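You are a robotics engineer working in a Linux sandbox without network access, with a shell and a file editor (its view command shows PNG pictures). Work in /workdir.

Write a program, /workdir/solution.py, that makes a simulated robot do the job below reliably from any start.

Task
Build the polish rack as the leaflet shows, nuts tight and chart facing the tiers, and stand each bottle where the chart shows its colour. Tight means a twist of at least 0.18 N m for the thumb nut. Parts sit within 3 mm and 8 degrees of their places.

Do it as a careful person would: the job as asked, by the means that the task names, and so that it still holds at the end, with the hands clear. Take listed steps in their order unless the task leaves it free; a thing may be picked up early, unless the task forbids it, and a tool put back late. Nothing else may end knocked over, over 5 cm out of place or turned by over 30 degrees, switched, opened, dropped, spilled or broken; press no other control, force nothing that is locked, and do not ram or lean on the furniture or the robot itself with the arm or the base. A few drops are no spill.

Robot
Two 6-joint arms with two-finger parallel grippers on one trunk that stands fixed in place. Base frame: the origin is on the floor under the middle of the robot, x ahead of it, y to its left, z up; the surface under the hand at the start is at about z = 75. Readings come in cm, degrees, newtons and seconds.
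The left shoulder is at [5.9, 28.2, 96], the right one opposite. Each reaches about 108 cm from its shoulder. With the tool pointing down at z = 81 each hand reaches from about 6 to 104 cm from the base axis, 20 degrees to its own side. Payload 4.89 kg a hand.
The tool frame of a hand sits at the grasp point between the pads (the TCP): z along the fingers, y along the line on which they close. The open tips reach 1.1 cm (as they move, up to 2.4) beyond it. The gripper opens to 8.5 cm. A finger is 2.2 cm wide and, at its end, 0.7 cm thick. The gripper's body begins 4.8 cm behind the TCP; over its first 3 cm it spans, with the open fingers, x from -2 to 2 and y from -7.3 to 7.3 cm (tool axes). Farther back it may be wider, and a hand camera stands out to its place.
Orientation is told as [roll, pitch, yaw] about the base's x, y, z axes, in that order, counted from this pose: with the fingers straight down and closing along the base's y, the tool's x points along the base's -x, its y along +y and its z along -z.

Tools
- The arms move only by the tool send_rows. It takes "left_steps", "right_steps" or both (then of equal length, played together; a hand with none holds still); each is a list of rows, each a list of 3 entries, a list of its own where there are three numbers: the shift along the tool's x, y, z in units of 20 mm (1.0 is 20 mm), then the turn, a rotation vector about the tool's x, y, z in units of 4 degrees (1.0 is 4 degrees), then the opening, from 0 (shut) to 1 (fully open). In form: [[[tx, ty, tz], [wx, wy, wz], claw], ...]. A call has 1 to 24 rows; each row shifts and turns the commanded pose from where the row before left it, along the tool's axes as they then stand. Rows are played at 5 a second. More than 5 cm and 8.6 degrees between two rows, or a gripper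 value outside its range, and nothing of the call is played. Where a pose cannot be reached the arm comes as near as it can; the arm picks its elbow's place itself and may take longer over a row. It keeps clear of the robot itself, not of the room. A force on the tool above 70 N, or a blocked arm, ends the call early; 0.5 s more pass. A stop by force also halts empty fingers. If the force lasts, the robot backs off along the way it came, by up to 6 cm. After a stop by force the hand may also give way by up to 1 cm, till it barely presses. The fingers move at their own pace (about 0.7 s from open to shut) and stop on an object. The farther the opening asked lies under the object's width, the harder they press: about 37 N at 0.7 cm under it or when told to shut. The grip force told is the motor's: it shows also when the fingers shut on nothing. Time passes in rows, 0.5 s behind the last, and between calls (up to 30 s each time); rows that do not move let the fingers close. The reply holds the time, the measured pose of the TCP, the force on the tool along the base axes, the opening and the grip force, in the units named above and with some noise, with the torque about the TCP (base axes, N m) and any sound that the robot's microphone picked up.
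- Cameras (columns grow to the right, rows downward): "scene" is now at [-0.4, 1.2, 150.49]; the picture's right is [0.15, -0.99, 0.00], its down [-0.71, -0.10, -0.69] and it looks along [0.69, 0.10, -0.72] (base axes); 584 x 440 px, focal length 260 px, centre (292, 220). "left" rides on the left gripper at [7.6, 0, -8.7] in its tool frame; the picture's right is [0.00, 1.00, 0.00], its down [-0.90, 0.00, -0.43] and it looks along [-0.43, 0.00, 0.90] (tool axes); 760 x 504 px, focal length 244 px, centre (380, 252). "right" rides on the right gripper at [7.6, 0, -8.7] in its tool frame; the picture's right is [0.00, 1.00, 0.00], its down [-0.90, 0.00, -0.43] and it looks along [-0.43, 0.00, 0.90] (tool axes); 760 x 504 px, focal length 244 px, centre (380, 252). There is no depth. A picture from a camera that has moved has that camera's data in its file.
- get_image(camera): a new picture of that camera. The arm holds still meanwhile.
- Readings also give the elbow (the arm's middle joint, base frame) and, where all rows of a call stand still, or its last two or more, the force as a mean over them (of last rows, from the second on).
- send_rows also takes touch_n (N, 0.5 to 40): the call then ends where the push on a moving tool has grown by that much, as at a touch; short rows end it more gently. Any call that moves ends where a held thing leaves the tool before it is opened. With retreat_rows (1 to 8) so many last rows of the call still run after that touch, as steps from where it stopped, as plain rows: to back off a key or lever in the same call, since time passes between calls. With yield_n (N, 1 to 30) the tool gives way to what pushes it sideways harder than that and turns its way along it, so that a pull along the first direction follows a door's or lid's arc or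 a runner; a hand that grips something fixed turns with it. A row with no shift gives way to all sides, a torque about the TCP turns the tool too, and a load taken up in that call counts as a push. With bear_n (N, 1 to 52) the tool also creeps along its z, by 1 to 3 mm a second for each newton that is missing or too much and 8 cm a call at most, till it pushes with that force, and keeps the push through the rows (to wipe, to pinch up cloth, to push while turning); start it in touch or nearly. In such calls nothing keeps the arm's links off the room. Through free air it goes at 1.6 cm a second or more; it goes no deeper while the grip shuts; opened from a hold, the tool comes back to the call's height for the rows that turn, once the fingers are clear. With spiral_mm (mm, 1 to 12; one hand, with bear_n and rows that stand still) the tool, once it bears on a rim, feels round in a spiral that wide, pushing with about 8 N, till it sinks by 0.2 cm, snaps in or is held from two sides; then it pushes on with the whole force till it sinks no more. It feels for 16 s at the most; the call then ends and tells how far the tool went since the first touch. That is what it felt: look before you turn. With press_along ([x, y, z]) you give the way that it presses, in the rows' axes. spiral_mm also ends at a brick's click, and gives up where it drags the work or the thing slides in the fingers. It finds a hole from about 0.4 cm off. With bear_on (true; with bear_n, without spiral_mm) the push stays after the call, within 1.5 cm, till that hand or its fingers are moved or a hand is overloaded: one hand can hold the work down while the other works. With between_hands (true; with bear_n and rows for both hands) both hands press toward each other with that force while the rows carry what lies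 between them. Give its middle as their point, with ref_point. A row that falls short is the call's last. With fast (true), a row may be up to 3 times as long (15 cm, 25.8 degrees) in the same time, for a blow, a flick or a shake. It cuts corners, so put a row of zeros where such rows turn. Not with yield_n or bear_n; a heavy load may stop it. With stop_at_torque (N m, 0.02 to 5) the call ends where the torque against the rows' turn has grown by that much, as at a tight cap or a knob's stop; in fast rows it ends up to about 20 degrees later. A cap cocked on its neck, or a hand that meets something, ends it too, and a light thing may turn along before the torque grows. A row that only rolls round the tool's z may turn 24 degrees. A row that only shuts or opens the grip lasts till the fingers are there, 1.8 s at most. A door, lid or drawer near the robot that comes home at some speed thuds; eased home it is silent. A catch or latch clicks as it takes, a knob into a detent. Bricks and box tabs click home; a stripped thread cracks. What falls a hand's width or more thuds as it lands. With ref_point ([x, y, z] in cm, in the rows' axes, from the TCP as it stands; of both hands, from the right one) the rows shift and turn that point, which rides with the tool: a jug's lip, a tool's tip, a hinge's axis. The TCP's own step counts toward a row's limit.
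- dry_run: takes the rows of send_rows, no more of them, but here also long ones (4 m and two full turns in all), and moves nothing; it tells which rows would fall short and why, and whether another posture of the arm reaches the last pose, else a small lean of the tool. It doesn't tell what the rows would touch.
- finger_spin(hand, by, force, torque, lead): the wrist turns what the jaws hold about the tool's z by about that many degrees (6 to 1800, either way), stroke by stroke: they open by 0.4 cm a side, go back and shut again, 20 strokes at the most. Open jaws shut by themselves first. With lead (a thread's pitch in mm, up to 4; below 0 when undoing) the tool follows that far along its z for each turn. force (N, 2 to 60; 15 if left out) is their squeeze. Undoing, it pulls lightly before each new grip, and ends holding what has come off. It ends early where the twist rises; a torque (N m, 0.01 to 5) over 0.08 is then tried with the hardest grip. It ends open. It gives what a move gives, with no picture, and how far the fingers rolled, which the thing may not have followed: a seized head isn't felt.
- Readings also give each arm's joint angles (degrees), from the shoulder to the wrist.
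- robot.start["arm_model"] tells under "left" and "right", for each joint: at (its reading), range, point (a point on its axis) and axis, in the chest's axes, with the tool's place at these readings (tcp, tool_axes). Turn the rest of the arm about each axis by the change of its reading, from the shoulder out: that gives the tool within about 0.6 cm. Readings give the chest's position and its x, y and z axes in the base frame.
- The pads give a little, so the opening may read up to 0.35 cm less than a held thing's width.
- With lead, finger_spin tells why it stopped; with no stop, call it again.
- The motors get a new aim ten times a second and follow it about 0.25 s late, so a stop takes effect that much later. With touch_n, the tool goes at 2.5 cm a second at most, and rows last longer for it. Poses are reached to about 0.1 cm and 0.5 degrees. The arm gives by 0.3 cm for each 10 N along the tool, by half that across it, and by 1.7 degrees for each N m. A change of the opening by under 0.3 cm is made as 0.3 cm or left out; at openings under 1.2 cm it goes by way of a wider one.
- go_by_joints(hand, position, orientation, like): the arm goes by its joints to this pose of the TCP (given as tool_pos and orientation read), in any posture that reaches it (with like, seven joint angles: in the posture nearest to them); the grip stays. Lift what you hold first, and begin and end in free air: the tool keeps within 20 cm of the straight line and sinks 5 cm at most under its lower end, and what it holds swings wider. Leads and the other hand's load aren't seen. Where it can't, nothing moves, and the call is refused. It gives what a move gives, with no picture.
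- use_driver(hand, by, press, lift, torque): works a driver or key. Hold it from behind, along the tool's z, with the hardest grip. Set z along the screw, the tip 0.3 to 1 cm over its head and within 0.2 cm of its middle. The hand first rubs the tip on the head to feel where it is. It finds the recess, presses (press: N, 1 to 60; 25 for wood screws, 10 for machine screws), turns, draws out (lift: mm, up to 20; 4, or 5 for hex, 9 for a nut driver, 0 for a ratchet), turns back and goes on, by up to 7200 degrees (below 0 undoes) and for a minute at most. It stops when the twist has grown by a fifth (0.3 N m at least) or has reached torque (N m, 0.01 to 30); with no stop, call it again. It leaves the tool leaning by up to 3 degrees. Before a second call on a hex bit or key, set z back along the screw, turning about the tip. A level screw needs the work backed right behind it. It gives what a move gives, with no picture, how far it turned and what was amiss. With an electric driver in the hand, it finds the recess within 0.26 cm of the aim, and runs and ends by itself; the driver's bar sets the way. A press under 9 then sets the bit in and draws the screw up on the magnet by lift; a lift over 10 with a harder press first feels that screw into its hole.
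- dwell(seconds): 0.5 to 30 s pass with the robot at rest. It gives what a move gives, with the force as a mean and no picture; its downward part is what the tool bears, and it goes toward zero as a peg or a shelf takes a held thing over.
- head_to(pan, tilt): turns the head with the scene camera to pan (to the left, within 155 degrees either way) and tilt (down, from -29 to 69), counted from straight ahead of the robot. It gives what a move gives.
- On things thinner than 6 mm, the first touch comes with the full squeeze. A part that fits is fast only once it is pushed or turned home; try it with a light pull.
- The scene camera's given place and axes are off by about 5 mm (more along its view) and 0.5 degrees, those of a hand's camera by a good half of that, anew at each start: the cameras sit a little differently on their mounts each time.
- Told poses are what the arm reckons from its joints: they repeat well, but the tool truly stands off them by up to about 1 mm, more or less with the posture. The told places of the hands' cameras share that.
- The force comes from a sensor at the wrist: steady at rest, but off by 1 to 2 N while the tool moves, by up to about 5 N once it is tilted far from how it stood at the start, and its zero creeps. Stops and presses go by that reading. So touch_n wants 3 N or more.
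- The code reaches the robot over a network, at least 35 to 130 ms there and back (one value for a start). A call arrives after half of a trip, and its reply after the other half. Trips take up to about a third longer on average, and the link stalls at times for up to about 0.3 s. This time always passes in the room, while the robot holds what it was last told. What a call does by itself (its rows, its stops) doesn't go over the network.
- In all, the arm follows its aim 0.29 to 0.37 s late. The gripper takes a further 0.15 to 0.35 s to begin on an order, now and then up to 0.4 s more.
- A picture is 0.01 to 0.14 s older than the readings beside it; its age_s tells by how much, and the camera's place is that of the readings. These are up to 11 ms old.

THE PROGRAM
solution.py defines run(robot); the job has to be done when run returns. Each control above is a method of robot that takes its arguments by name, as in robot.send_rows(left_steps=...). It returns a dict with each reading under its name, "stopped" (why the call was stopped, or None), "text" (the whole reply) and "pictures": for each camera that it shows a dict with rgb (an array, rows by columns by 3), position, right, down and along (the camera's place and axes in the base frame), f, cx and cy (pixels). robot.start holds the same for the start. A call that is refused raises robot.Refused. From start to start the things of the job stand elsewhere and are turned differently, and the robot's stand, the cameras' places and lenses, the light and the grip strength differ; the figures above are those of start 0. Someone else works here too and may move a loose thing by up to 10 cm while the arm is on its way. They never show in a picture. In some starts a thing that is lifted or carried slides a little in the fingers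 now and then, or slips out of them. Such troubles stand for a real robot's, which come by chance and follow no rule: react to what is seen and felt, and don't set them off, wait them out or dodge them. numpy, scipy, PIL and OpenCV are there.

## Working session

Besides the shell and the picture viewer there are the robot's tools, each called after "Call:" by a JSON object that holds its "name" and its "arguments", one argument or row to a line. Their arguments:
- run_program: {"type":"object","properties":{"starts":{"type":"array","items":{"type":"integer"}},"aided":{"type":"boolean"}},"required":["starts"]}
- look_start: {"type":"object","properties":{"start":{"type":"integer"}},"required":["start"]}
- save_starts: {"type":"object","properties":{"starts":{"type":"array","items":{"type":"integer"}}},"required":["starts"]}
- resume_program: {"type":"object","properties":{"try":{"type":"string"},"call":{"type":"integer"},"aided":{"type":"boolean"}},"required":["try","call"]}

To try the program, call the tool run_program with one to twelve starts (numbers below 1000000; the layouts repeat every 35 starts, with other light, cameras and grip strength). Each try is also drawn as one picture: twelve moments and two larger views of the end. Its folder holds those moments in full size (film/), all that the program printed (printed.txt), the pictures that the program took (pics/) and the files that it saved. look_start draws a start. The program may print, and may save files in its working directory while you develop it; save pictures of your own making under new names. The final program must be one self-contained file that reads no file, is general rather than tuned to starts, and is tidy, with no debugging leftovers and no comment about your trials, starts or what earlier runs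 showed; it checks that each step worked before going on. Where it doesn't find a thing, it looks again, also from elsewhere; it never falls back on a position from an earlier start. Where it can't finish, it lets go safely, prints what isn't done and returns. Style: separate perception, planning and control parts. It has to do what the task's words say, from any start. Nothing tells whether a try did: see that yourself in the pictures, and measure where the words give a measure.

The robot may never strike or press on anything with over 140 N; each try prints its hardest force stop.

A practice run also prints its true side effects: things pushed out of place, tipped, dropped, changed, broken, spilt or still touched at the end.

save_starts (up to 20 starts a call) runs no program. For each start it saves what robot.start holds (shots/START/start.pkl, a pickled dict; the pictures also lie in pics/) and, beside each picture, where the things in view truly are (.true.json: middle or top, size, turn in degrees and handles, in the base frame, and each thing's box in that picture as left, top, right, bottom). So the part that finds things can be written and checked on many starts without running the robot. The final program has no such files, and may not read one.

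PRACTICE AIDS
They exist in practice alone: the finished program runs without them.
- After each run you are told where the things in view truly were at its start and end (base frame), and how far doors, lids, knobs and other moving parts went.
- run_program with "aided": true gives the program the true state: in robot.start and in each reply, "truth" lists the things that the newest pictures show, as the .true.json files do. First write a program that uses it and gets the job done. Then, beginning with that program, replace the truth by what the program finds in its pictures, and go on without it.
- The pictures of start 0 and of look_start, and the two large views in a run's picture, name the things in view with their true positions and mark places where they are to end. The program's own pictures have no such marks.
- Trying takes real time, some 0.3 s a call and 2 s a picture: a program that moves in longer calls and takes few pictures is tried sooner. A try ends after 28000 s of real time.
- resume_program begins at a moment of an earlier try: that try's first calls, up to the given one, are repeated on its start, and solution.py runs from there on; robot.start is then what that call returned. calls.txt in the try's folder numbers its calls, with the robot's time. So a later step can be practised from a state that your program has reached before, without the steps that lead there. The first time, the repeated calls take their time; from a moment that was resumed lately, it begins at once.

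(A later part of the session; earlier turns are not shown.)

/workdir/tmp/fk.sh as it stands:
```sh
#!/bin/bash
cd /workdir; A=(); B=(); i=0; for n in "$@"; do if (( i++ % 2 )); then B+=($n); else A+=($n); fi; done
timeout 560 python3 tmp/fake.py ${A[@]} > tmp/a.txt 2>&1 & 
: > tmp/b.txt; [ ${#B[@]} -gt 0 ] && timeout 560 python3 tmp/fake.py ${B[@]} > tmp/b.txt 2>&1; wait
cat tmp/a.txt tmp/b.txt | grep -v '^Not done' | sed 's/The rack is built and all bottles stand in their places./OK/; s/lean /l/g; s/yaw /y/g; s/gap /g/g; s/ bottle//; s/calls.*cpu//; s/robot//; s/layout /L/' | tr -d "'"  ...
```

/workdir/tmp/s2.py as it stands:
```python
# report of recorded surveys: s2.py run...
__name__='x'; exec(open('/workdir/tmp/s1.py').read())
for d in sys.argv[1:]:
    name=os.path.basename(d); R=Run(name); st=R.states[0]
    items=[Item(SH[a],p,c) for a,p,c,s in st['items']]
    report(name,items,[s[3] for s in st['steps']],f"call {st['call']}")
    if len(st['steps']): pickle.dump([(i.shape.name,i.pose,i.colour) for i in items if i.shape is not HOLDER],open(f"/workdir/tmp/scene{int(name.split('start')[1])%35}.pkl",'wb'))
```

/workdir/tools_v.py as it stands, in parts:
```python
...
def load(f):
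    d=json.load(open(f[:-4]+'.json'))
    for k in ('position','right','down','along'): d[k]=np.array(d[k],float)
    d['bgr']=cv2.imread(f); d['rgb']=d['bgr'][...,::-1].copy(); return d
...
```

```bash
cd /workdir && python3 tmp/s2.py runs/020_start* | cut -c1-150 | tail -14; tmp/fk.sh $(seq 0 17) | sed 's/ | [0-9]*s [0-9]*s//'
```

```text
start114 L9 call 31 23 [] [2, 2, 1, 0] [] True
start115 L10 call 32 23 [] [2, 2, 1, 0] [] True
start119 L14 call 31 23 [] [2, 2, 1, 0] [] True
start120 L15 call 31 23 [] [2, 2, 1, 0] [] True
start122 L17 call 30 23 [] [2, 2, 1, 0] [] True
start126 L21 call 32 23 [] [2, 2, 1, 0] [] True
start127 L22 call 30 23 [] [2, 2, 1, 0] [] True
start131 L26 call 31 23 [] [2, 2, 1, 0] [] True
start132 L27 call 30 23 [] [2, 2, 1, 0] [] True
start135 L30 call 31 23 [] [2, 2, 1, 0] [] True
start136 L31 call 31 23 [] [2, 2, 1, 0] [] True
start138 L33 call 32 23 [] [2, 2, 1, 0] [] True

L0 |OK
L2 | r:nut 0>0@59,-12 l0 | r:orange 91>0@62,-13 l60 |OK
L4 | r:nut 0>0@61,-21 l0 |OK
L6 | r:nut 0>0@63,-28 l0 |OK
L8 | r:nut 0>0@67,19 l0 |OK
L10 | r:purple 48>0@59,-26 l45 |OK
L12 | r:purple 90>0@62,-27 l60 | r:orange 90>0@62,-9 l60 |OK
L14 | r:yellow 48>0@64,-8 l45 |OK
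L16 | r:nut 0>0@65,-21 l0 |OK
L1 | r:purple 76>0@57,21 l45 | r:blue 93>90@65,-32 l0 | r:blue 90>0@69,-17 l45 | r:yellow 55>0@64,-12 l45 |OK
L3 | r:orange 78>0@49,16 l45 | tier tilt 0 left c=1.5 w=4.2 [y7 l0 g0.1, y1 l0 g2.0] 0.3s | r:purple 93>90@58,-38 l0 | r:purple 90>0@50,-17 l60 |OK
L5 |OK
L7 |OK
L9 | r:purple 90>90@62,-31 l0 | r:purple 90>0@62,-32 l60 |OK
L11 | r:purple 90>90@63,-38 l0 | r:purple 90>0@58,-18 l60 | r:blue 91>90@63,-38 l15 | r:blue 90>0@58,-18 l60 | l:orange 88>0@61,-18 l60 |OK
L13 | l:orange 90>90@57,-13 l15 | r:orange 90>0@57,-13 l60 |OK
L15 |OK
L17 | r:orange 79>0@57,-40 l25 |OK
```

```bash
cd /workdir && tmp/fk.sh $(seq 18 34) | sed 's/ | [0-9]*s [0-9]*s//'; echo; for s in 131 135 138 126 127 136 122 115 119 120 114; do echo "$s: $(grep -c 'press_down (8' runs/020_start$s/log.txt) spirals; $(grep '!!\|insert False\|confirm False\|track_rack False\|>search' runs/020_start$s/log.txt | cut -c1-90 | tr '\n' ';')"; done
```

```text
L18 | r:nut 0>0@58,-14 l0 | r:orange 90>0@60,-13 l60 |OK
L20 | r:purple 90>90@58,-22 l0 | r:purple 90>0@57,-21 l60 |OK
L22 | r:nut 0>0@60,-21 l0 | r:purple 90>0@59,-21 l60 | r:orange 90>0@62,-10 l60 |OK
L24 |OK
L26 | r:orange 90>90@62,-13 l0 | r:orange 90>0@62,-13 l45 |OK
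L28 | r:yellow 0>0@65,-8 l0 | r:teal 53>90@64,-28 l0 | r:teal 90>0@58,-13 l60 |OK
L30 | r:nut 0>0@62,-17 l0 |OK
L32 | l:black 93>0@65,-38 l60 | r:teal 60>0@68,-20 l60 |OK
L34 | r:nut 0>0@55,-28 l0 | r:teal 44>90@62,-11 l15 | r:teal 90>0@58,-8 l45 |OK
L19 |OK
L21 | r:teal 53>0@54,-25 l45 |OK
L23 |OK
L25 | r:yellow 90>0@69,-20 l60 |OK
L27 |OK
L29 | r:teal 49>0@56,-12 l45 | r:yellow 48>0@57,-12 l45 | r:orange 92>90@58,-13 l0 | r:orange 90>0@57,-12 l60 |OK
L31 | l:purple 90>0@61,-33 l60 | r:teal 44>0@61,-20 l45 |OK
L33 |OK
131: 0 spirals; 
135: 0 spirals; [381 815s] !!check_lift the teal bottle has slid in the fingers;
138: 0 spirals; 
126: 0 spirals; 
127: 0 spirals; [342 739s] >search [ 66.1 -16.   79.5];[349 750s] !!check_neighbours the blue bottle is not where it was;
136: 0 spirals; 
122: 1 spirals; 
115: 0 spirals; 
119: 0 spirals; 
120: 0 spirals; 
114: 0 spirals; [361 790s] !!pick the right hand did not arrive: stopped in row 9 (right hand): the force ;
```

```bash
cd /workdir && cat > tmp/snd.py <<'EOF'
import pickle,glob,sys,re,collections
for f in sorted(glob.glob(f'/workdir/runs/{sys.argv[1]}_*/tape.pkl')):
    T=pickle.load(open(f,'rb')); o=[]
    for c,(n,k,r) in enumerate(T):
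        if isinstance(r,dict):
            for key in r:
                if 'sound' in key or 'heard' in key or 'mic' in key:
                    if r[key]: o.append(f'{c}:{str(r[key])[:40]}')
    print(f.split('/')[-2],*o)
print([k for k in T[40][2]])
EOF
python3 tmp/snd.py 020 | cut -c1-420; ./build.sh dev/elog.py; rm -rf /tmp/dev_021; cp -r dev /tmp/dev_021
```

```text
020_start114
020_start115
020_start119
020_start120
020_start122
020_start126
020_start127
020_start131
020_start132 192:click, click, thud
020_start135
020_start136
020_start138
['stopped', 'text', 'time', 'left_tool_pos', 'left_orientation', 'left_ft_force', 'left_mean force', 'left_ft_torque', 'left_gripper_width', 'left_grip_force', 'left_joint angles', 'left_elbow', 'right_tool_pos', 'right_orientation', 'right_ft_force', 'right_mean force', 'right_ft_torque', 'right_gripper_width', 'right_grip_force', 'right_joint angles', 'right_elbow', "left joints allow a turn about the tool's z of",
2546 solution.py
```

Call:
{"name": "run_program", "arguments": {
  "starts": [141,142,143,151,152,153,158,165,168,169,172,167],
  "aided": true
}}

```text
start 141: the program ran to its end; ended at 1008 s after 491 calls; force stops 0; side effects: none; picture: runs/021_start141/film.png
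truly, at the start (base frame, cm): slotted rack base middle [58.9, 5.9, 75.8], turned -2.0 degrees; stepped side middle [62.4, 46.9, 84.4], turned -87.0 degrees; stepped side middle [62.6, 42.5, 84.4], turned -87.0 degrees; bottle tier middle [62.9, 36.6, 76.9], turned 2.0 degrees; bottle tier middle [63.2, 29.3, 76.9], turned 3.0 degrees; bottle tier middle [72.7, 18.7, 76.8], turned -177.0 degrees; gel polish bottle middle [60.3, -22.5, 79.5], turned -18.0 degrees; gel polish bottle middle [56.7, -16.5, 79.5], turned -44.0 degrees; gel polish bottle middle [75.3, -29.9, 78.1], turned -42.0 degrees; gel polish bottle middle [54.9, -23.9, 79.5], turned -74.0 degrees; gel polish bottle middle [62.1, -10.9, 79.5], turned -91.0 degrees; gel polish bottle middle [43.9, -23.6, 76.3], turned 68.0 degrees; gel polish bottle middle [67.8, -4.1, 77.2], turned 176.0 degrees; gel polish bottle middle [68.1, -23.9, 79.5], turned -74.0 degrees; gel polish bottle middle [66.7, -17.6, 79.5], turned 60.0 degrees; colour chart middle [61.5, -35.7, 81.1], turned 180.0 degrees
truly, at the end (base frame, cm): slotted rack base middle [58.9, 6.0, 75.8], turned -2.0 degrees; stepped side middle [50.6, 6.3, 83.6], turned -2.0 degrees; stepped side middle [67.2, 5.8, 83.6], turned -2.0 degrees; bottle tier middle [59.0, 9.3, 85.6], turned -2.0 degrees; bottle tier middle [58.9, 4.7, 82.4], turned -2.0 degrees; bottle tier middle [58.7, 0.1, 79.2], turned -2.0 degrees; gel polish bottle middle [54.0, 0.3, 82.4], turned 70.0 degrees; gel polish bottle middle [58.7, 0.2, 82.4], turned 45.0 degrees; gel polish bottle middle [63.2, 0.0, 82.4], turned -77.0 degrees; gel polish bottle middle [54.2, 4.9, 85.6], turned 14.0 degrees; gel polish bottle middle [58.8, 4.8, 85.6], turned -3.0 degrees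; gel polish bottle middle [63.6, 4.7, 85.6], turned 6.0 degrees; gel polish bottle middle [54.4, 9.5, 88.8], turned -148.0 degrees; gel polish bottle middle [58.9, 9.4, 88.8], turned 13.0 degrees; gel polish bottle middle [63.7, 9.2, 88.8], turned 148.0 degrees; colour chart middle [59.2, 12.9, 94.8], turned -2.0 degrees
The rack is built and all bottles stand in their places.

start 142: the program ran to its end; ended at 988 s after 468 calls; force stops 0; side effects: none; picture: runs/021_start142/film.png
truly, at the start (base frame, cm): slotted rack base middle [69.5, 5.0, 75.8], turned -90.0 degrees; stepped side middle [63.7, 46.3, 84.4], turned -87.0 degrees; stepped side middle [63.9, 41.8, 84.4], turned -87.0 degrees; bottle tier middle [64.2, 35.9, 76.9], turned 2.0 degrees; bottle tier middle [64.6, 28.6, 76.9], turned 3.0 degrees; bottle tier middle [71.4, 21.2, 76.9], turned 178.0 degrees; gel polish bottle middle [56.8, -30.4, 79.5], turned -49.0 degrees; gel polish bottle middle [49.3, -13.9, 76.4], turned 72.0 degrees; gel polish bottle middle [73.1, -17.7, 79.5], turned -86.0 degrees; gel polish bottle middle [63.1, -23.9, 79.5], turned 78.0 degrees; gel polish bottle middle [71.8, -11.8, 79.5], turned -136.0 degrees; gel polish bottle middle [66.5, -17.7, 79.5], turned -98.0 degrees; gel polish bottle middle [59.9, -17.7, 79.5], turned -86.0 degrees; gel polish bottle middle [74.3, -25.2, 79.5], turned 119.0 degrees; gel polish bottle middle [65.1, -11.4, 79.5], turned 147.0 degrees; colour chart middle [66.5, -35.7, 81.1], turned 180.0 degrees
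truly, at the end (base frame, cm): slotted rack base middle [69.2, 4.9, 75.8], turned -91.0 degrees; stepped side middle [69.3, 13.2, 83.6], turned -91.0 degrees; stepped side middle [69.2, -3.4, 83.6], turned -91.0 degrees; bottle tier middle [72.4, 4.9, 85.6], turned -90.0 degrees; bottle tier middle [67.8, 4.9, 82.4], turned 90.0 degrees; bottle tier middle [63.2, 4.9, 79.2], turned -90.0 degrees; gel polish bottle middle [63.3, 9.5, 82.4], turned -49.0 degrees; gel polish bottle middle [63.3, 5.0, 82.4], turned -95.0 degrees; gel polish bottle middle [63.3, 0.4, 82.4], turned -87.0 degrees; gel polish bottle middle [67.9, 9.5, 85.6], turned 78.0 degrees; gel polish bottle middle [67.8, 4.9, 85.6], turned -137.0 degrees; gel polish bottle middle [67.9, 0.3, 85.6], turned -99.0 degrees; gel polish bottle middle [72.5, 9.5, 88.8], turned -86.0 degrees; gel polish bottle middle [72.5, 4.8, 88.8], turned 119.0 degrees; gel polish bottle middle [72.4, 0.2, 88.8], turned 146.0 degrees; colour chart middle [76.1, 4.8, 94.8], turned -90.0 degrees
The rack is built and all bottles stand in their places.

start 143: the program ran to its end; ended at 1026 s after 520 calls; force stops 0; side effects: none; picture: runs/021_start143/film.png
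truly, at the start (base frame, cm): slotted rack base middle [53.7, 1.0, 75.8], turned 1.0 degrees; stepped side middle [54.6, 41.9, 84.4], turned -88.0 degrees; stepped side middle [54.7, 37.4, 84.4], turned -88.0 degrees; bottle tier middle [57.7, 32.6, 76.9], turned -173.0 degrees; bottle tier middle [55.1, 24.3, 76.9], turned 2.0 degrees; bottle tier middle [65.4, 15.4, 76.9], turned 168.0 degrees; gel polish bottle middle [65.9, -33.9, 79.5], turned -150.0 degrees; gel polish bottle middle [50.1, -9.1, 77.2], turned -12.0 degrees; gel polish bottle middle [60.9, -22.4, 79.5], turned -19.0 degrees; gel polish bottle middle [49.9, -28.9, 79.5], turned -74.0 degrees; gel polish bottle middle [64.2, -14.0, 79.5], turned 167.0 degrees; gel polish bottle middle [55.9, -23.9, 79.5], turned 91.0 degrees; gel polish bottle middle [40.1, -24.4, 76.3], turned 96.0 degrees; gel polish bottle middle [64.7, -27.8, 79.5], turned -115.0 degrees; gel polish bottle middle [58.0, -14.8, 79.5], turned -19.0 degrees; colour chart middle [56.5, -40.7, 81.1], turned 180.0 degrees
truly, at the end (base frame, cm): slotted rack base middle [53.8, 0.8, 75.8], turned 0.0 degrees; stepped side middle [45.5, 0.8, 83.6], turned 0.0 degrees; stepped side middle [62.1, 0.9, 83.6], turned 0.0 degrees; bottle tier middle [53.8, 4.0, 85.6], turned -180.0 degrees; bottle tier middle [53.8, -0.7, 82.4], turned 0.0 degrees; bottle tier middle [53.8, -5.1, 79.2], turned -180.0 degrees; gel polish bottle middle [49.1, -5.1, 82.4], turned 125.0 degrees; gel polish bottle middle [53.9, -5.1, 82.4], turned 147.0 degrees; gel polish bottle middle [58.5, -5.1, 82.4], turned 72.0 degrees; gel polish bottle middle [49.3, -0.6, 85.6], turned 16.0 degrees; gel polish bottle middle [53.9, -0.7, 85.6], turned -103.0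 degrees; gel polish bottle middle [58.5, -0.7, 85.6], turned -179.0 degrees; gel polish bottle middle [49.2, 4.1, 88.8], turned 84.0 degrees; gel polish bottle middle [53.9, 4.1, 88.8], turned -27.0 degrees; gel polish bottle middle [58.5, 4.1, 88.8], turned -109.0 degrees; colour chart middle [53.7, 7.7, 94.8], turned 1.0 degrees
pink bottle: the pink bottle does not go into its place
pink bottle: the pink bottle is not where it was
The rack is built and all bottles stand in their places.

start 151: the program ran to its end; ended at 605 s after 316 calls; force stops 0; side effects: none; picture: runs/021_start151/film.png
truly, at the start (base frame, cm): slotted rack base middle [62.7, 0.4, 75.8], turned -85.0 degrees; stepped side middle [63.7, 42.7, 84.4], turned -93.0 degrees; stepped side middle [63.5, 38.2, 84.4], turned -93.0 degrees; bottle tier middle [63.2, 32.4, 76.9], turned -4.0 degrees; bottle tier middle [62.9, 25.1, 76.9], turned -3.0 degrees; bottle tier middle [62.6, 17.8, 76.9], turned -2.0 degrees; gel polish bottle middle [61.5, -28.9, 79.5], turned -110.0 degrees; gel polish bottle middle [45.3, -35.9, 76.4], turned 90.0 degrees; gel polish bottle middle [69.7, -23.1, 79.5], turned -140.0 degrees; gel polish bottle middle [56.1, -29.1, 79.5], turned -77.0 degrees; gel polish bottle middle [68.1, -16.5, 79.5], turned -110.0 degrees; gel polish bottle middle [44.4, -20.5, 76.4], turned 71.0 degrees; gel polish bottle middle [44.4, -25.1, 76.4], turned 99.0 degrees; gel polish bottle middle [70.3, -30.6, 79.5], turned 21.0 degrees; gel polish bottle middle [57.9, -17.8, 79.5], turned 35.0 degrees; colour chart middle [61.5, -40.7, 81.1], turned 180.0 degrees
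truly, at the end (base frame, cm): slotted rack base middle [62.8, 0.4, 75.8], turned -85.0 degrees; stepped side middle [62.1, 8.7, 83.6], turned -86.0 degrees; stepped side middle [63.4, -7.9, 83.6], turned -86.0 degrees; bottle tier middle [66.0, 0.6, 85.6], turned -86.0 degrees; bottle tier middle [61.5, 0.3, 82.4], turned -85.0 degrees; bottle tier middle [56.8, 0.0, 79.2], turned -86.0 degrees; gel polish bottle middle [61.5, -28.9, 79.5], turned -110.0 degrees; gel polish bottle middle [45.3, -35.9, 76.4], turned 90.0 degrees; gel polish bottle middle [69.7, -23.1, 79.5], turned -140.0 degrees; gel polish bottle middle [56.1, -29.1, 79.5], turned -77.0 degrees; gel polish bottle middle [68.1, -16.5, 79.5], turned -110.0 degrees; gel polish bottle middle [44.4, -20.5, 76.4], turned 71.0 degrees; gel polish bottle middle [44.4, -25.1, 76.4], turned 99.0 degrees; gel polish bottle middle [70.3, -30.6, 79.5], turned 21.0 degrees; gel polish bottle middle [57.9, -17.8, 79.5], turned 35.0 degrees; colour chart middle [69.6, 0.8, 94.8], turned -86.0 degrees
left side: the side has slid in the fingers
right nut: the nut has slipped out of the fingers
right nut: the fingers did not shut on the nut
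right nut: the fingers did not shut on the nut
right nut: the nut is not where it was
right nut: the fingers did not shut on the nut
right nut: the nut is not where it was
right nut: the nut is not where it was
right nut: the nut is not where it was
Stopped: the right nut could not be put in its place.
Not done: right nut, black bottle, pink bottle, purple bottle, blue bottle, teal bottle, green bottle, yellow bottle, orange bottle, red bottle

start 152: the program ran to its end; ended at 932 s after 464 calls; force stops 0; side effects: none; picture: runs/021_start152/film.png
truly, at the start (base frame, cm): slotted rack base middle [69.5, 10.0, 75.8], turned -90.0 degrees; stepped side middle [71.8, 51.8, 84.4], turned -97.0 degrees; stepped side middle [71.3, 47.3, 84.4], turned -97.0 degrees; bottle tier middle [70.5, 41.5, 76.9], turned -8.0 degrees; bottle tier middle [69.6, 34.2, 76.9], turned -7.0 degrees; bottle tier middle [65.0, 26.5, 76.9], turned -7.0 degrees; gel polish bottle middle [68.3, -18.8, 79.5], turned -95.0 degrees; gel polish bottle middle [54.8, 1.3, 76.3], turned -177.0 degrees; gel polish bottle middle [76.9, -12.1, 79.5], turned 47.0 degrees; gel polish bottle middle [57.7, -17.5, 79.5], turned 160.0 degrees; gel polish bottle middle [75.0, -5.1, 79.5], turned 62.0 degrees; gel polish bottle middle [65.7, -11.5, 79.5], turned 131.0 degrees; gel polish bottle middle [49.3, -13.9, 76.3], turned -96.0 degrees; gel polish bottle middle [74.4, -19.1, 79.5], turned 108.0 degrees; gel polish bottle middle [66.5, -6.5, 79.5], turned -110.0 degrees; colour chart middle [66.5, -30.7, 81.1], turned 180.0 degrees
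truly, at the end (base frame, cm): slotted rack base middle [69.6, 10.0, 75.8], turned -90.0 degrees; stepped side middle [69.7, 18.3, 83.6], turned -90.0 degrees; stepped side middle [69.7, 1.7, 83.6], turned -90.0 degrees; bottle tier middle [72.9, 10.0, 85.6], turned 90.0 degrees; bottle tier middle [68.3, 10.0, 82.4], turned -90.0 degrees; bottle tier middle [63.7, 10.1, 79.2], turned 90.0 degrees; gel polish bottle middle [63.7, 14.7, 82.4], turned -94.0 degrees; gel polish bottle middle [63.7, 10.1, 82.4], turned 22.0 degrees; gel polish bottle middle [63.8, 5.4, 82.4], turned 47.0 degrees; gel polish bottle middle [68.3, 14.6, 85.6], turned 160.0 degrees; gel polish bottle middle [68.3, 10.0, 85.6], turned 17.0 degrees; gel polish bottle middle [68.4, 5.4, 85.6], turned 130.0 degrees; gel polish bottle middle [73.0, 14.6, 88.8], turned -143.0 degrees; gel polish bottle middle [73.0, 10.0, 88.8], turned 108.0 degrees; gel polish bottle middle [73.0, 5.4, 88.8], turned -65.0 degrees; colour chart middle [76.6, 9.9, 94.8], turned -90.0 degrees
The rack is built and all bottles stand in their places.

start 153: the program ran to its end; ended at 1074 s after 538 calls; force stops 0; side effects: none; picture: runs/021_start153/film.png
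truly, at the start (base frame, cm): slotted rack base middle [54.5, 5.0, 75.8], turned -90.0 degrees; stepped side middle [52.9, 47.1, 84.4], turned -95.0 degrees; stepped side middle [52.5, 42.6, 84.4], turned -95.0 degrees; bottle tier middle [55.3, 36.6, 76.9], turned -177.0 degrees; bottle tier middle [51.4, 29.5, 76.9], turned -5.0 degrees; bottle tier middle [50.8, 22.2, 76.9], turned -4.0 degrees; gel polish bottle middle [59.9, -29.9, 79.5], turned -77.0 degrees; gel polish bottle middle [35.1, -29.2, 76.4], turned 90.0 degrees; gel polish bottle middle [45.3, -12.3, 79.5], turned -29.0 degrees; gel polish bottle middle [44.9, -23.9, 79.5], turned -74.0 degrees; gel polish bottle middle [60.4, -9.7, 79.5], turned -144.0 degrees; gel polish bottle middle [58.9, -18.7, 79.5], turned -100.0 degrees; gel polish bottle middle [43.7, -17.2, 79.5], turned 114.0 degrees; gel polish bottle middle [59.5, -24.5, 79.5], turned -109.0 degrees; gel polish bottle middle [51.5, -11.5, 79.5], turned -110.0 degrees; colour chart middle [51.5, -35.7, 81.1], turned 180.0 degrees
truly, at the end (base frame, cm): slotted rack base middle [54.5, 5.0, 75.8], turned -90.0 degrees; stepped side middle [54.5, 13.3, 83.6], turned -90.0 degrees; stepped side middle [54.6, -3.3, 83.6], turned -90.0 degrees; bottle tier middle [57.8, 5.0, 85.6], turned 90.0 degrees; bottle tier middle [53.2, 5.0, 82.4], turned -89.0 degrees; bottle tier middle [48.6, 5.1, 79.2], turned 90.0 degrees; gel polish bottle middle [48.6, 9.7, 82.4], turned -76.0 degrees; gel polish bottle middle [48.7, 5.0, 82.4], turned 141.0 degrees; gel polish bottle middle [48.6, 0.4, 82.4], turned -29.0 degrees; gel polish bottle middle [53.1, 9.7, 85.6], turned -77.0 degrees; gel polish bottle middle [53.1, 5.0, 85.6], turned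 157.0 degrees; gel polish bottle middle [53.2, 0.5, 85.6], turned -99.0 degrees; gel polish bottle middle [57.8, 9.7, 88.8], turned 99.0 degrees; gel polish bottle middle [57.8, 5.0, 88.8], turned -108.0 degrees; gel polish bottle middle [57.9, 0.4, 88.8], turned -110.0 degrees; colour chart middle [61.4, 5.0, 94.8], turned -90.0 degrees
right side: the side has slid in the fingers
left nut: the nut has slipped out of the fingers
orange bottle: the orange bottle has slipped out of the fingers
The rack is built and all bottles stand in their places.

start 158: the program ran to its end; ended at 899 s after 469 calls; force stops 0; side effects: none; picture: runs/021_start158/film.png
truly, at the start (base frame, cm): slotted rack base middle [69.5, 5.0, 75.8], turned -90.0 degrees; stepped side middle [67.4, 46.7, 84.4], turned -86.0 degrees; stepped side middle [67.7, 42.2, 84.4], turned -86.0 degrees; bottle tier middle [68.1, 36.3, 76.9], turned 3.0 degrees; bottle tier middle [68.5, 29.1, 76.9], turned 4.0 degrees; bottle tier middle [69.0, 21.8, 76.9], turned 5.0 degrees; gel polish bottle middle [66.4, -23.3, 79.5], turned -111.0 degrees; gel polish bottle middle [54.8, -3.5, 76.4], turned -5.0 degrees; gel polish bottle middle [76.0, -16.9, 79.5], turned -44.0 degrees; gel polish bottle middle [59.8, -23.3, 79.5], turned -75.0 degrees; gel polish bottle middle [73.1, -11.0, 79.5], turned -111.0 degrees; gel polish bottle middle [66.5, -17.1, 79.5], turned -99.0 degrees; gel polish bottle middle [56.0, -30.4, 79.5], turned 142.0 degrees; gel polish bottle middle [73.0, -23.4, 79.5], turned -75.0 degrees; gel polish bottle middle [67.6, -12.6, 79.5], turned 84.0 degrees; colour chart middle [66.3, -35.1, 81.1], turned 179.0 degrees
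truly, at the end (base frame, cm): slotted rack base middle [69.6, 5.0, 75.8], turned -90.0 degrees; stepped side middle [69.7, 13.3, 83.6], turned -90.0 degrees; stepped side middle [69.6, -3.3, 83.6], turned -90.0 degrees; bottle tier middle [72.9, 5.0, 85.6], turned 90.0 degrees; bottle tier middle [68.2, 5.0, 82.4], turned 90.0 degrees; bottle tier middle [63.7, 5.0, 79.2], turned 90.0 degrees; gel polish bottle middle [63.7, 9.6, 82.4], turned -111.0 degrees; gel polish bottle middle [63.6, 5.1, 82.4], turned -56.0 degrees; gel polish bottle middle [63.6, 0.4, 82.4], turned -44.0 degrees; gel polish bottle middle [68.2, 9.5, 85.6], turned -75.0 degrees; gel polish bottle middle [68.3, 4.9, 85.6], turned -141.0 degrees; gel polish bottle middle [68.2, 0.4, 85.6], turned -99.0 degrees; gel polish bottle middle [72.9, 9.5, 88.8], turned 145.0 degrees; gel polish bottle middle [72.8, 4.9, 88.8], turned -75.0 degrees; gel polish bottle middle [72.8, 0.3, 88.8], turned 23.0 degrees; colour chart middle [76.5, 4.9, 94.8], turned -90.0 degrees
The rack is built and all bottles stand in their places.

start 165: the program ran to its end; ended at 206 s after 100 calls; force stops 0; side effects: none; picture: runs/021_start165/film.png
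truly, at the start (base frame, cm): slotted rack base middle [63.1, -1.8, 75.8], turned 172.0 degrees; stepped side middle [69.7, 41.2, 84.4], turned -90.0 degrees; stepped side middle [69.7, 36.7, 84.4], turned -90.0 degrees; bottle tier middle [69.7, 30.8, 76.9], turned -1.0 degrees; bottle tier middle [68.4, 24.7, 76.9], turned -2.0 degrees; bottle tier middle [69.8, 16.2, 76.9], turned 1.0 degrees; gel polish bottle middle [65.0, -30.1, 79.5], turned 52.0 degrees; gel polish bottle middle [61.1, -17.0, 79.5], turned 103.0 degrees; gel polish bottle middle [49.3, -16.0, 76.4], turned 90.0 degrees; gel polish bottle middle [57.0, -31.8, 79.5], turned -15.0 degrees; gel polish bottle middle [73.3, -15.2, 79.5], turned 124.0 degrees; gel polish bottle middle [66.5, -22.7, 79.5], turned -98.0 degrees; gel polish bottle middle [59.9, -22.7, 79.5], turned -86.0 degrees; gel polish bottle middle [73.1, -28.9, 79.5], turned -74.0 degrees; gel polish bottle middle [66.5, -16.5, 79.5], turned -110.0 degrees; colour chart middle [66.5, -40.7, 81.1], turned 180.0 degrees
truly, at the end (base frame, cm): slotted rack base middle [63.1, -1.8, 75.8], turned 173.0 degrees; stepped side middle [71.4, -2.9, 83.6], turned -7.0 degrees; stepped side middle [70.0, 27.3, 78.5], turned -96.0 degrees; bottle tier middle [70.2, 29.1, 76.9], turned -3.0 degrees; bottle tier middle [68.7, 23.1, 76.9], turned -4.0 degrees; bottle tier middle [69.7, 14.5, 76.9], turned -1.0 degrees; gel polish bottle middle [65.0, -30.1, 79.5], turned 52.0 degrees; gel polish bottle middle [61.1, -17.0, 79.5], turned 103.0 degrees; gel polish bottle middle [49.3, -16.0, 76.4], turned 90.0 degrees; gel polish bottle middle [57.0, -31.8, 79.5], turned -15.0 degrees; gel polish bottle middle [73.3, -15.2, 79.5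], turned 124.0 degrees; gel polish bottle middle [66.5, -22.7, 79.5], turned -98.0 degrees; gel polish bottle middle [59.9, -22.7, 79.5], turned -86.0 degrees; gel polish bottle middle [73.1, -28.9, 79.5], turned -74.0 degrees; gel polish bottle middle [66.5, -16.5, 79.5], turned -110.0 degrees; colour chart middle [66.5, -40.7, 81.1], turned 180.0 degrees
right side: the side has slipped out of the fingers
Stopped: the side is not to be found.
Not done: left side, bottom tier, middle tier, top tier, chart, left nut, right nut, black bottle, pink bottle, purple bottle, blue bottle, teal bottle, green bottle, yellow bottle, orange bottle, red bottle

start 168: the program ran to its end; ended at 951 s after 469 calls; force stops 0; side effects: none; picture: runs/021_start168/film.png
truly, at the start (base frame, cm): slotted rack base middle [69.5, 10.0, 75.8], turned -90.0 degrees; stepped side middle [65.5, 51.0, 84.4], turned -90.0 degrees; stepped side middle [65.5, 46.5, 84.4], turned -90.0 degrees; bottle tier middle [65.6, 40.6, 76.9], turned -1.0 degrees; bottle tier middle [65.6, 33.3, 76.9], turned 0.0 degrees; bottle tier middle [65.7, 26.0, 76.9], turned 1.0 degrees; gel polish bottle middle [66.0, -18.8, 79.5], turned -108.0 degrees; gel polish bottle middle [56.9, -4.4, 79.5], turned 140.0 degrees; gel polish bottle middle [76.1, -12.2, 79.5], turned 53.0 degrees; gel polish bottle middle [56.7, -24.6, 79.5], turned -161.0 degrees; gel polish bottle middle [79.5, -5.1, 78.2], turned 94.0 degrees; gel polish bottle middle [65.9, -12.6, 79.5], turned -96.0 degrees; gel polish bottle middle [55.9, -15.8, 79.5], turned 180.0 degrees; gel polish bottle middle [72.6, -18.7, 79.5], turned -72.0 degrees; gel polish bottle middle [67.9, -5.8, 79.5], turned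 83.0 degrees; colour chart middle [66.3, -30.6, 81.1], turned -178.0 degrees
truly, at the end (base frame, cm): slotted rack base middle [69.6, 10.0, 75.8], turned -90.0 degrees; stepped side middle [69.6, 18.3, 83.6], turned -91.0 degrees; stepped side middle [69.5, 1.7, 83.6], turned -91.0 degrees; bottle tier middle [72.8, 10.0, 85.6], turned 90.0 degrees; bottle tier middle [68.2, 10.0, 82.4], turned 90.0 degrees; bottle tier middle [63.6, 10.1, 79.2], turned 90.0 degrees; gel polish bottle middle [63.6, 14.6, 82.4], turned -108.0 degrees; gel polish bottle middle [63.6, 10.1, 82.4], turned 140.0 degrees; gel polish bottle middle [63.6, 5.5, 82.4], turned 52.0 degrees; gel polish bottle middle [68.3, 14.5, 85.6], turned -161.0 degrees; gel polish bottle middle [68.2, 9.9, 85.6], turned 93.0 degrees; gel polish bottle middle [68.2, 5.3, 85.6], turned -97.0 degrees; gel polish bottle middle [72.8, 14.6, 88.8], turned 180.0 degrees; gel polish bottle middle [72.8, 10.0, 88.8], turned -73.0 degrees; gel polish bottle middle [72.8, 5.4, 88.8], turned 83.0 degrees; colour chart middle [76.5, 9.9, 94.8], turned -90.0 degrees
The rack is built and all bottles stand in their places.

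start 169: the program ran to its end; ended at 1009 s after 496 calls; force stops 0; side effects: none; picture: runs/021_start169/film.png
truly, at the start (base frame, cm): slotted rack base middle [50.8, 5.5, 75.8], turned -176.0 degrees; stepped side middle [51.1, 47.9, 84.4], turned -91.0 degrees; stepped side middle [51.0, 43.4, 84.4], turned -91.0 degrees; bottle tier middle [50.9, 37.5, 76.9], turned -2.0 degrees; bottle tier middle [50.8, 30.2, 76.9], turned -1.0 degrees; bottle tier middle [50.6, 22.9, 76.9], turned 0.0 degrees; gel polish bottle middle [51.5, -23.9, 79.5], turned -110.0 degrees; gel polish bottle middle [35.3, -16.2, 76.3], turned -106.0 degrees; gel polish bottle middle [64.9, -17.9, 78.4], turned -1.0 degrees; gel polish bottle middle [41.8, -22.0, 79.5], turned -56.0 degrees; gel polish bottle middle [64.9, -24.1, 78.3], turned 82.0 degrees; gel polish bottle middle [51.5, -17.7, 79.5], turned -98.0 degrees; gel polish bottle middle [46.1, -12.3, 79.5], turned 96.0 degrees; gel polish bottle middle [42.9, -30.1, 79.5], turned 127.0 degrees; gel polish bottle middle [51.5, -11.5, 79.5], turned -110.0 degrees; colour chart middle [51.5, -35.7, 81.1], turned 180.0 degrees
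truly, at the end (base frame, cm): slotted rack base middle [50.9, 5.4, 75.8], turned -176.0 degrees; stepped side middle [42.6, 4.9, 83.6], turned 4.0 degrees; stepped side middle [59.1, 6.0, 83.6], turned 4.0 degrees; bottle tier middle [50.7, 8.6, 85.6], turned 3.0 degrees; bottle tier middle [51.0, 4.1, 82.4], turned 3.0 degrees; bottle tier middle [51.2, -0.5, 79.2], turned 4.0 degrees; gel polish bottle middle [46.7, -0.8, 82.4], turned 164.0 degrees; gel polish bottle middle [51.3, -0.6, 82.4], turned 34.0 degrees; gel polish bottle middle [55.7, -0.2, 82.4], turned 93.0 degrees; gel polish bottle middle [46.3, 3.8, 85.6], turned 38.0 degrees; gel polish bottle middle [51.0, 4.0, 85.6], turned 172.0 degrees; gel polish bottle middle [55.6, 4.4, 85.6], turned -5.0 degrees; gel polish bottle middle [46.1, 8.3, 88.8], turned 9.0 degrees; gel polish bottle middle [50.7, 8.7, 88.8], turned -139.0 degrees; gel polish bottle middle [55.3, 8.8, 88.8], turned 164.0 degrees; colour chart middle [50.5, 12.3, 94.8], turned 3.0 degrees
The rack is built and all bottles stand in their places.

start 172: the program ran to its end; ended at 950 s after 471 calls; force stops 0; side effects: none; picture: runs/021_start172/film.png
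truly, at the start (base frame, cm): slotted rack base middle [69.5, 0.0, 75.8], turned -90.0 degrees; stepped side middle [63.5, 41.6, 84.4], turned -84.0 degrees; stepped side middle [63.9, 37.2, 84.4], turned -84.0 degrees; bottle tier middle [64.5, 31.3, 76.9], turned 5.0 degrees; bottle tier middle [65.3, 24.0, 76.9], turned 6.0 degrees; bottle tier middle [66.0, 16.8, 76.9], turned 7.0 degrees; gel polish bottle middle [68.6, -29.3, 79.5], turned 23.0 degrees; gel polish bottle middle [59.9, -16.5, 79.5], turned -98.0 degrees; gel polish bottle middle [75.2, -23.9, 79.5], turned -61.0 degrees; gel polish bottle middle [57.0, -32.1, 79.5], turned 142.0 degrees; gel polish bottle middle [80.3, -15.7, 77.9], turned -72.0 degrees; gel polish bottle middle [66.5, -22.7, 79.5], turned -98.0 degrees; gel polish bottle middle [56.4, -21.7, 79.5], turned 85.0 degrees; gel polish bottle middle [75.5, -35.2, 79.5], turned -9.0 degrees; gel polish bottle middle [49.3, -27.3, 76.3], turned -90.0 degrees; colour chart middle [66.5, -40.7, 81.1], turned 180.0 degrees
truly, at the end (base frame, cm): slotted rack base middle [69.6, -0.1, 75.8], turned -90.0 degrees; stepped side middle [69.7, 8.3, 83.6], turned -91.0 degrees; stepped side middle [69.6, -8.4, 83.6], turned -91.0 degrees; bottle tier middle [72.9, 0.0, 85.6], turned 90.0 degrees; bottle tier middle [68.3, 0.0, 82.4], turned -90.0 degrees; bottle tier middle [63.6, 0.0, 79.2], turned -91.0 degrees; gel polish bottle middle [63.7, 4.6, 82.4], turned 23.0 degrees; gel polish bottle middle [63.6, -0.1, 82.4], turned -98.0 degrees; gel polish bottle middle [63.6, -4.6, 82.4], turned -61.0 degrees; gel polish bottle middle [68.2, 4.6, 85.6], turned 142.0 degrees; gel polish bottle middle [68.3, -0.1, 85.6], turned -27.0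 degrees; gel polish bottle middle [68.3, -4.7, 85.6], turned -98.0 degrees; gel polish bottle middle [72.9, 4.6, 88.8], turned 84.0 degrees; gel polish bottle middle [72.9, -0.1, 88.8], turned -10.0 degrees; gel polish bottle middle [72.8, -4.7, 88.8], turned 83.0 degrees; colour chart middle [76.5, -0.1, 94.8], turned -90.0 degrees
The rack is built and all bottles stand in their places.

start 167: the program ran to its end; ended at 523 s after 262 calls; force stops 0; side effects: none; picture: runs/021_start167/film.png
truly, at the start (base frame, cm): slotted rack base middle [59.5, 10.0, 75.8], turned -90.0 degrees; stepped side middle [54.2, 52.6, 84.4], turned -93.0 degrees; stepped side middle [54.0, 48.1, 84.4], turned -93.0 degrees; bottle tier middle [53.6, 42.2, 76.9], turned -4.0 degrees; bottle tier middle [53.2, 34.9, 76.9], turned -3.0 degrees; bottle tier middle [46.2, 26.8, 76.9], turned -179.0 degrees; gel polish bottle middle [55.6, -23.3, 79.5], turned -160.0 degrees; gel polish bottle middle [55.8, -13.6, 79.5], turned 122.0 degrees; gel polish bottle middle [61.4, -12.0, 79.5], turned -154.0 degrees; gel polish bottle middle [48.5, -15.7, 79.5], turned -54.0 degrees; gel polish bottle middle [60.2, -4.4, 79.5], turned 160.0 degrees; gel polish bottle middle [66.5, -11.5, 79.5], turned -177.0 degrees; gel polish bottle middle [47.1, -10.4, 79.5], turned 49.0 degrees; gel polish bottle middle [63.1, -18.9, 79.5], turned -74.0 degrees; gel polish bottle middle [55.3, -4.8, 79.5], turned 33.0 degrees; colour chart middle [56.5, -30.7, 81.1], turned 180.0 degrees
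truly, at the end (base frame, cm): slotted rack base middle [60.1, 9.6, 75.8], turned -89.0 degrees; stepped side middle [60.1, 17.9, 83.6], turned -89.0 degrees; stepped side middle [60.3, 1.3, 83.6], turned -89.0 degrees; bottle tier middle [53.7, 42.3, 76.9], turned -5.0 degrees; bottle tier middle [54.2, 9.5, 79.6], turned -89.0 degrees; bottle tier middle [50.8, 14.1, 77.6], turned 118.0 degrees; gel polish bottle middle [55.6, -23.3, 79.5], turned -160.0 degrees; gel polish bottle middle [55.8, -13.6, 79.5], turned 122.0 degrees; gel polish bottle middle [61.4, -12.0, 79.5], turned -154.0 degrees; gel polish bottle middle [48.5, -15.7, 79.5], turned -54.0 degrees; gel polish bottle middle [60.2, -4.4, 79.5], turned 160.0 degrees; gel polish bottle middle [66.5, -11.5, 79.5], turned -177.0 degrees; gel polish bottle middle [47.1, -10.4, 79.5], turned 49.0 degrees; gel polish bottle middle [63.1, -18.9, 79.5], turned -74.0 degrees; gel polish bottle middle [55.3, -4.8, 79.5], turned 33.0 degrees; colour chart middle [56.5, -30.7, 81.1], turned 180.0 degrees
bottom tier: the tier has slipped out of the fingers
bottom tier: the tier does not sit in its place
bottom tier: the tier does not sit in its place
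bottom tier: the tier does not sit in its place
bottom tier: the tier does not sit in its place
bottom tier: the tier has slipped out of the fingers
bottom tier: the tier does not go into its place
bottom tier: the tier does not go into its place
Stopped: the bottom tier could not be put in its place.
Not done: bottom tier, middle tier, top tier, chart, left nut, right nut, black bottle, pink bottle, purple bottle, blue bottle, teal bottle, green bottle, yellow bottle, orange bottle, red bottle
```

```bash
cd /workdir; sed -n '/===== bottom tier/,$p' runs/021_start167/log.txt | cut -c1-175 | grep -v "track_rack True\|>recover" | sed 's/ F\[.*//' | head -75
```

```text
[68 149s] >attempt ===== bottom tier
[68 149s]  plan tier [46.07, 26.84, 75.9] [0.0, 0.0, 91.34] s=0.99 left c=0.0 w=4.2 ['yaw 1 lean 0 gap 2.0', 'yaw -90 lean 0 gap 2.0'] 
[72 153s]  confirm True tier [46.12, 26.82, 75.9] [-0.0, 0.0, -88.57] s=0.98 moved [0.02, 0.04, -0.0, -0.0, 0.0, 0.09] 
[76 160s]  take
[77 160s]  fit_held [-0.01, 0.02, -0.0, -0.1, 0.01, -0.03] s=0.93 
[78 164s] !!follow the tier has slipped out of the fingers
[78 164s] >lose tier [52.1, 12.81, 86.13] [-0.4, -0.1, -164.2] s=0.98
[80 166s] >attempt ===== bottom tier
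[80 166s]  plan tier [53.05, 34.93, 75.9] [0.0, 0.0, 86.72] s=1.00 left c=0.5 w=4.2 ['yaw -3 lean 0 gap 1.3', 'yaw -90 lean 0 gap 2.0'] 
[84 170s]  confirm True tier [53.09, 34.93, 75.9] [-0.0, 0.0, -93.29] s=1.00 moved [0.0, 0.04, -0.0, -0.0, 0.0, -0.02] 
[88 177s]  take
[89 177s]  fit_held [-0.0, 0.02, 0.01, -0.92, 0.0, 0.08] s=0.93 
[91 182s]  measure_load slip [0.06, 0.08, 0.1, 0.04, -0.0, 0.15] s=0.94
[93 186s]  follow STOP stopped in row 12 (left hand): the force on the tool changed by as muc
[93 186s]  lower_to True h=0.45
[94 187s]  press_down (20, 6) {} z=78.60
[95 189s]  press_down (30.0, 6) {} z=78.59
[95 189s]  insert True off [-0.09, 0.0, 0.4, 0.14, 0.12, -0.17] 
[97 193s]  follow STOP it fell short
[98 193s]  sighting tier 0.00 
[104 200s]  confirm True tier [53.31, 9.83, 78.65] [0.0, -0.0, 0.19] s=0.99 moved [0.04, -0.0, 0.5, -0.01, -0.03, -0.09] 
[104 200s] !!attempt the tier does not sit in its place
[104 200s] >attempt ===== bottom tier
[104 200s]  plan tier [53.31, 9.83, 78.65] [0.0, -0.0, 0.19] s=0.99 right c=0.0 w=4.2 ['yaw -90 lean 0 gap 2.0', 'yaw -90 lean 0 gap 2.0'] 
[109 210s]  confirm True tier [53.37, 9.81, 78.66] [0.0, 0.0, -179.79] s=1.00 moved [-0.07, 0.02, 0.01, 0.0, -0.0, 0.02] 
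[113 217s]  take
[115 218s]  measure_load slip [0.05, 0.01, 0.04, 0.14, -0.0, 0.07] s=0.96
[117 222s]  follow STOP stopped in row 12 (right hand): the force on the tool changed by as mu
[117 222s]  lower_to True h=0.46
[118 224s]  press_down (20, 6) {} z=78.67
[119 226s]  press_down (30.0, 6) {} z=78.66
[119 226s]  insert True off [-0.05, -0.09, 0.43, 0.07, 0.04, 0.16] 
[121 229s]  follow STOP it fell short
[122 229s]  sighting tier 0.00 
[128 236s]  confirm True tier [53.38, 9.84, 78.62] [-0.0, -0.0, 0.51] s=1.00 moved [0.01, 0.02, 0.42, -0.04, -0.05, 0.11] 
[128 236s] !!attempt the tier does not sit in its place
[128 236s] >attempt ===== bottom tier
[128 236s]  plan tier [53.38, 9.84, 78.62] [-0.0, -0.0, 0.51] s=1.00 right c=0.6 w=4.2 ['yaw -89 lean 0 gap 2.0', 'yaw -90 lean 0 gap 2.0'] 
[132 242s]  confirm True tier [53.38, 9.88, 78.64] [0.0, -0.0, -179.49] s=1.00 moved [0.0, -0.04, 0.03, -0.0, -0.0, 0.01] 
[136 249s]  take
[138 250s]  measure_load slip [0.03, -0.03, -0.01, 0.0, 0.0, -0.23] s=0.95
[140 254s]  follow STOP stopped in row 12 (right hand): the force on the tool changed by as mu
[140 254s]  lower_to True h=0.47
[141 256s]  press_down (20, 6) {} z=78.65
[142 257s]  press_down (30.0, 6) {} z=78.52
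[142 257s]  insert True off [-0.06, -0.1, 0.33, -0.16, -0.05, 0.12] 
[144 261s]  follow STOP it fell short
[145 261s]  sighting tier 0.00 
[151 268s]  confirm True tier [53.41, 9.89, 78.63] [-0.0, -0.0, 0.65] s=0.99 moved [0.01, 0.02, 0.45, -0.03, -0.06, 0.22] 
[151 268s] !!attempt the tier does not sit in its place
[151 268s] >attempt ===== bottom tier
[151 268s]  plan tier [53.41, 9.89, 78.63] [-0.0, -0.0, 0.65] s=0.99 right c=0.6 w=4.2 ['yaw -89 lean 0 gap 2.0', 'yaw -90 lean 0 gap 2.0'] 
[155 273s]  confirm True tier [53.42, 9.91, 78.67] [-0.0, -0.0, -179.35] s=1.00 moved [-0.01, -0.02, 0.04, -0.0, -0.0, -0.0] 
[159 280s]  take
[161 281s]  measure_load slip [0.03, -0.06, -0.02, -0.01, -0.01, 0.28] s=0.91
[163 285s]  follow STOP stopped in row 12 (right hand): the force on the tool changed by as mu
[163 285s]  lower_to True h=0.42
[164 287s]  press_down (20, 6) {} z=78.67
[165 289s]  press_down (30.0, 6) {} z=78.54
[165 289s]  insert True off [-0.05, -0.07, 0.26, -0.08, -0.03, 0.25] 
[167 292s]  follow STOP it fell short
[168 292s]  sighting tier 0.00 
[174 299s]  confirm True tier [53.35, 9.86, 78.62] [-0.0, -0.0, 0.48] s=0.98 moved [-0.0, -0.02, 0.36, -0.05, -0.07, 0.1] 
[174 299s] !!attempt the tier does not sit in its place
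[174 299s] >attempt ===== bottom tier
[174 299s]  plan tier [53.35, 9.86, 78.62] [-0.0, -0.0, 0.48] s=0.98 right c=0.5 w=4.2 ['yaw -90 lean 0 gap 2.0', 'yaw -90 lean 0 gap 2.0'] 
[178 305s]  confirm True tier [53.36, 9.89, 78.68] [-0.0, 0.0, -179.52] s=1.00 moved [-0.01, -0.03, 0.06, -0.0, -0.0, 0.01] 
[182 311s] !!follow the tier has slipped out of the fingers
[182 311s] >lose tier [53.39, 9.88, 81.11] [0.0, 0.2, -179.3] s=1.00
[184 314s] >attempt ===== bottom tier
[184 314s]  plan tier [53.48, 42.21, 75.9] [0.0, -0.0, 85.68] s=0.98 left c=1.1 w=4.2 ['yaw -4 lean 0 gap 0.8', 'yaw -90 lean 0 gap 2.0'] 
[189 322s]  confirm True tier [53.52, 42.21, 75.9] [-0.0, -0.0, -94.3] s=0.98 moved [-0.0, 0.04, -0.0, -0.0, -0.0, 0.02] 
[193 329s]  take
[195 333s]  measure_load slip [0.08, 0.12, -0.19, 2.2, 0.0, -0.04] s=0.93
[197 336s]  follow STOP stopped in row 4 (left hand): the force on the tool changed by as much
```

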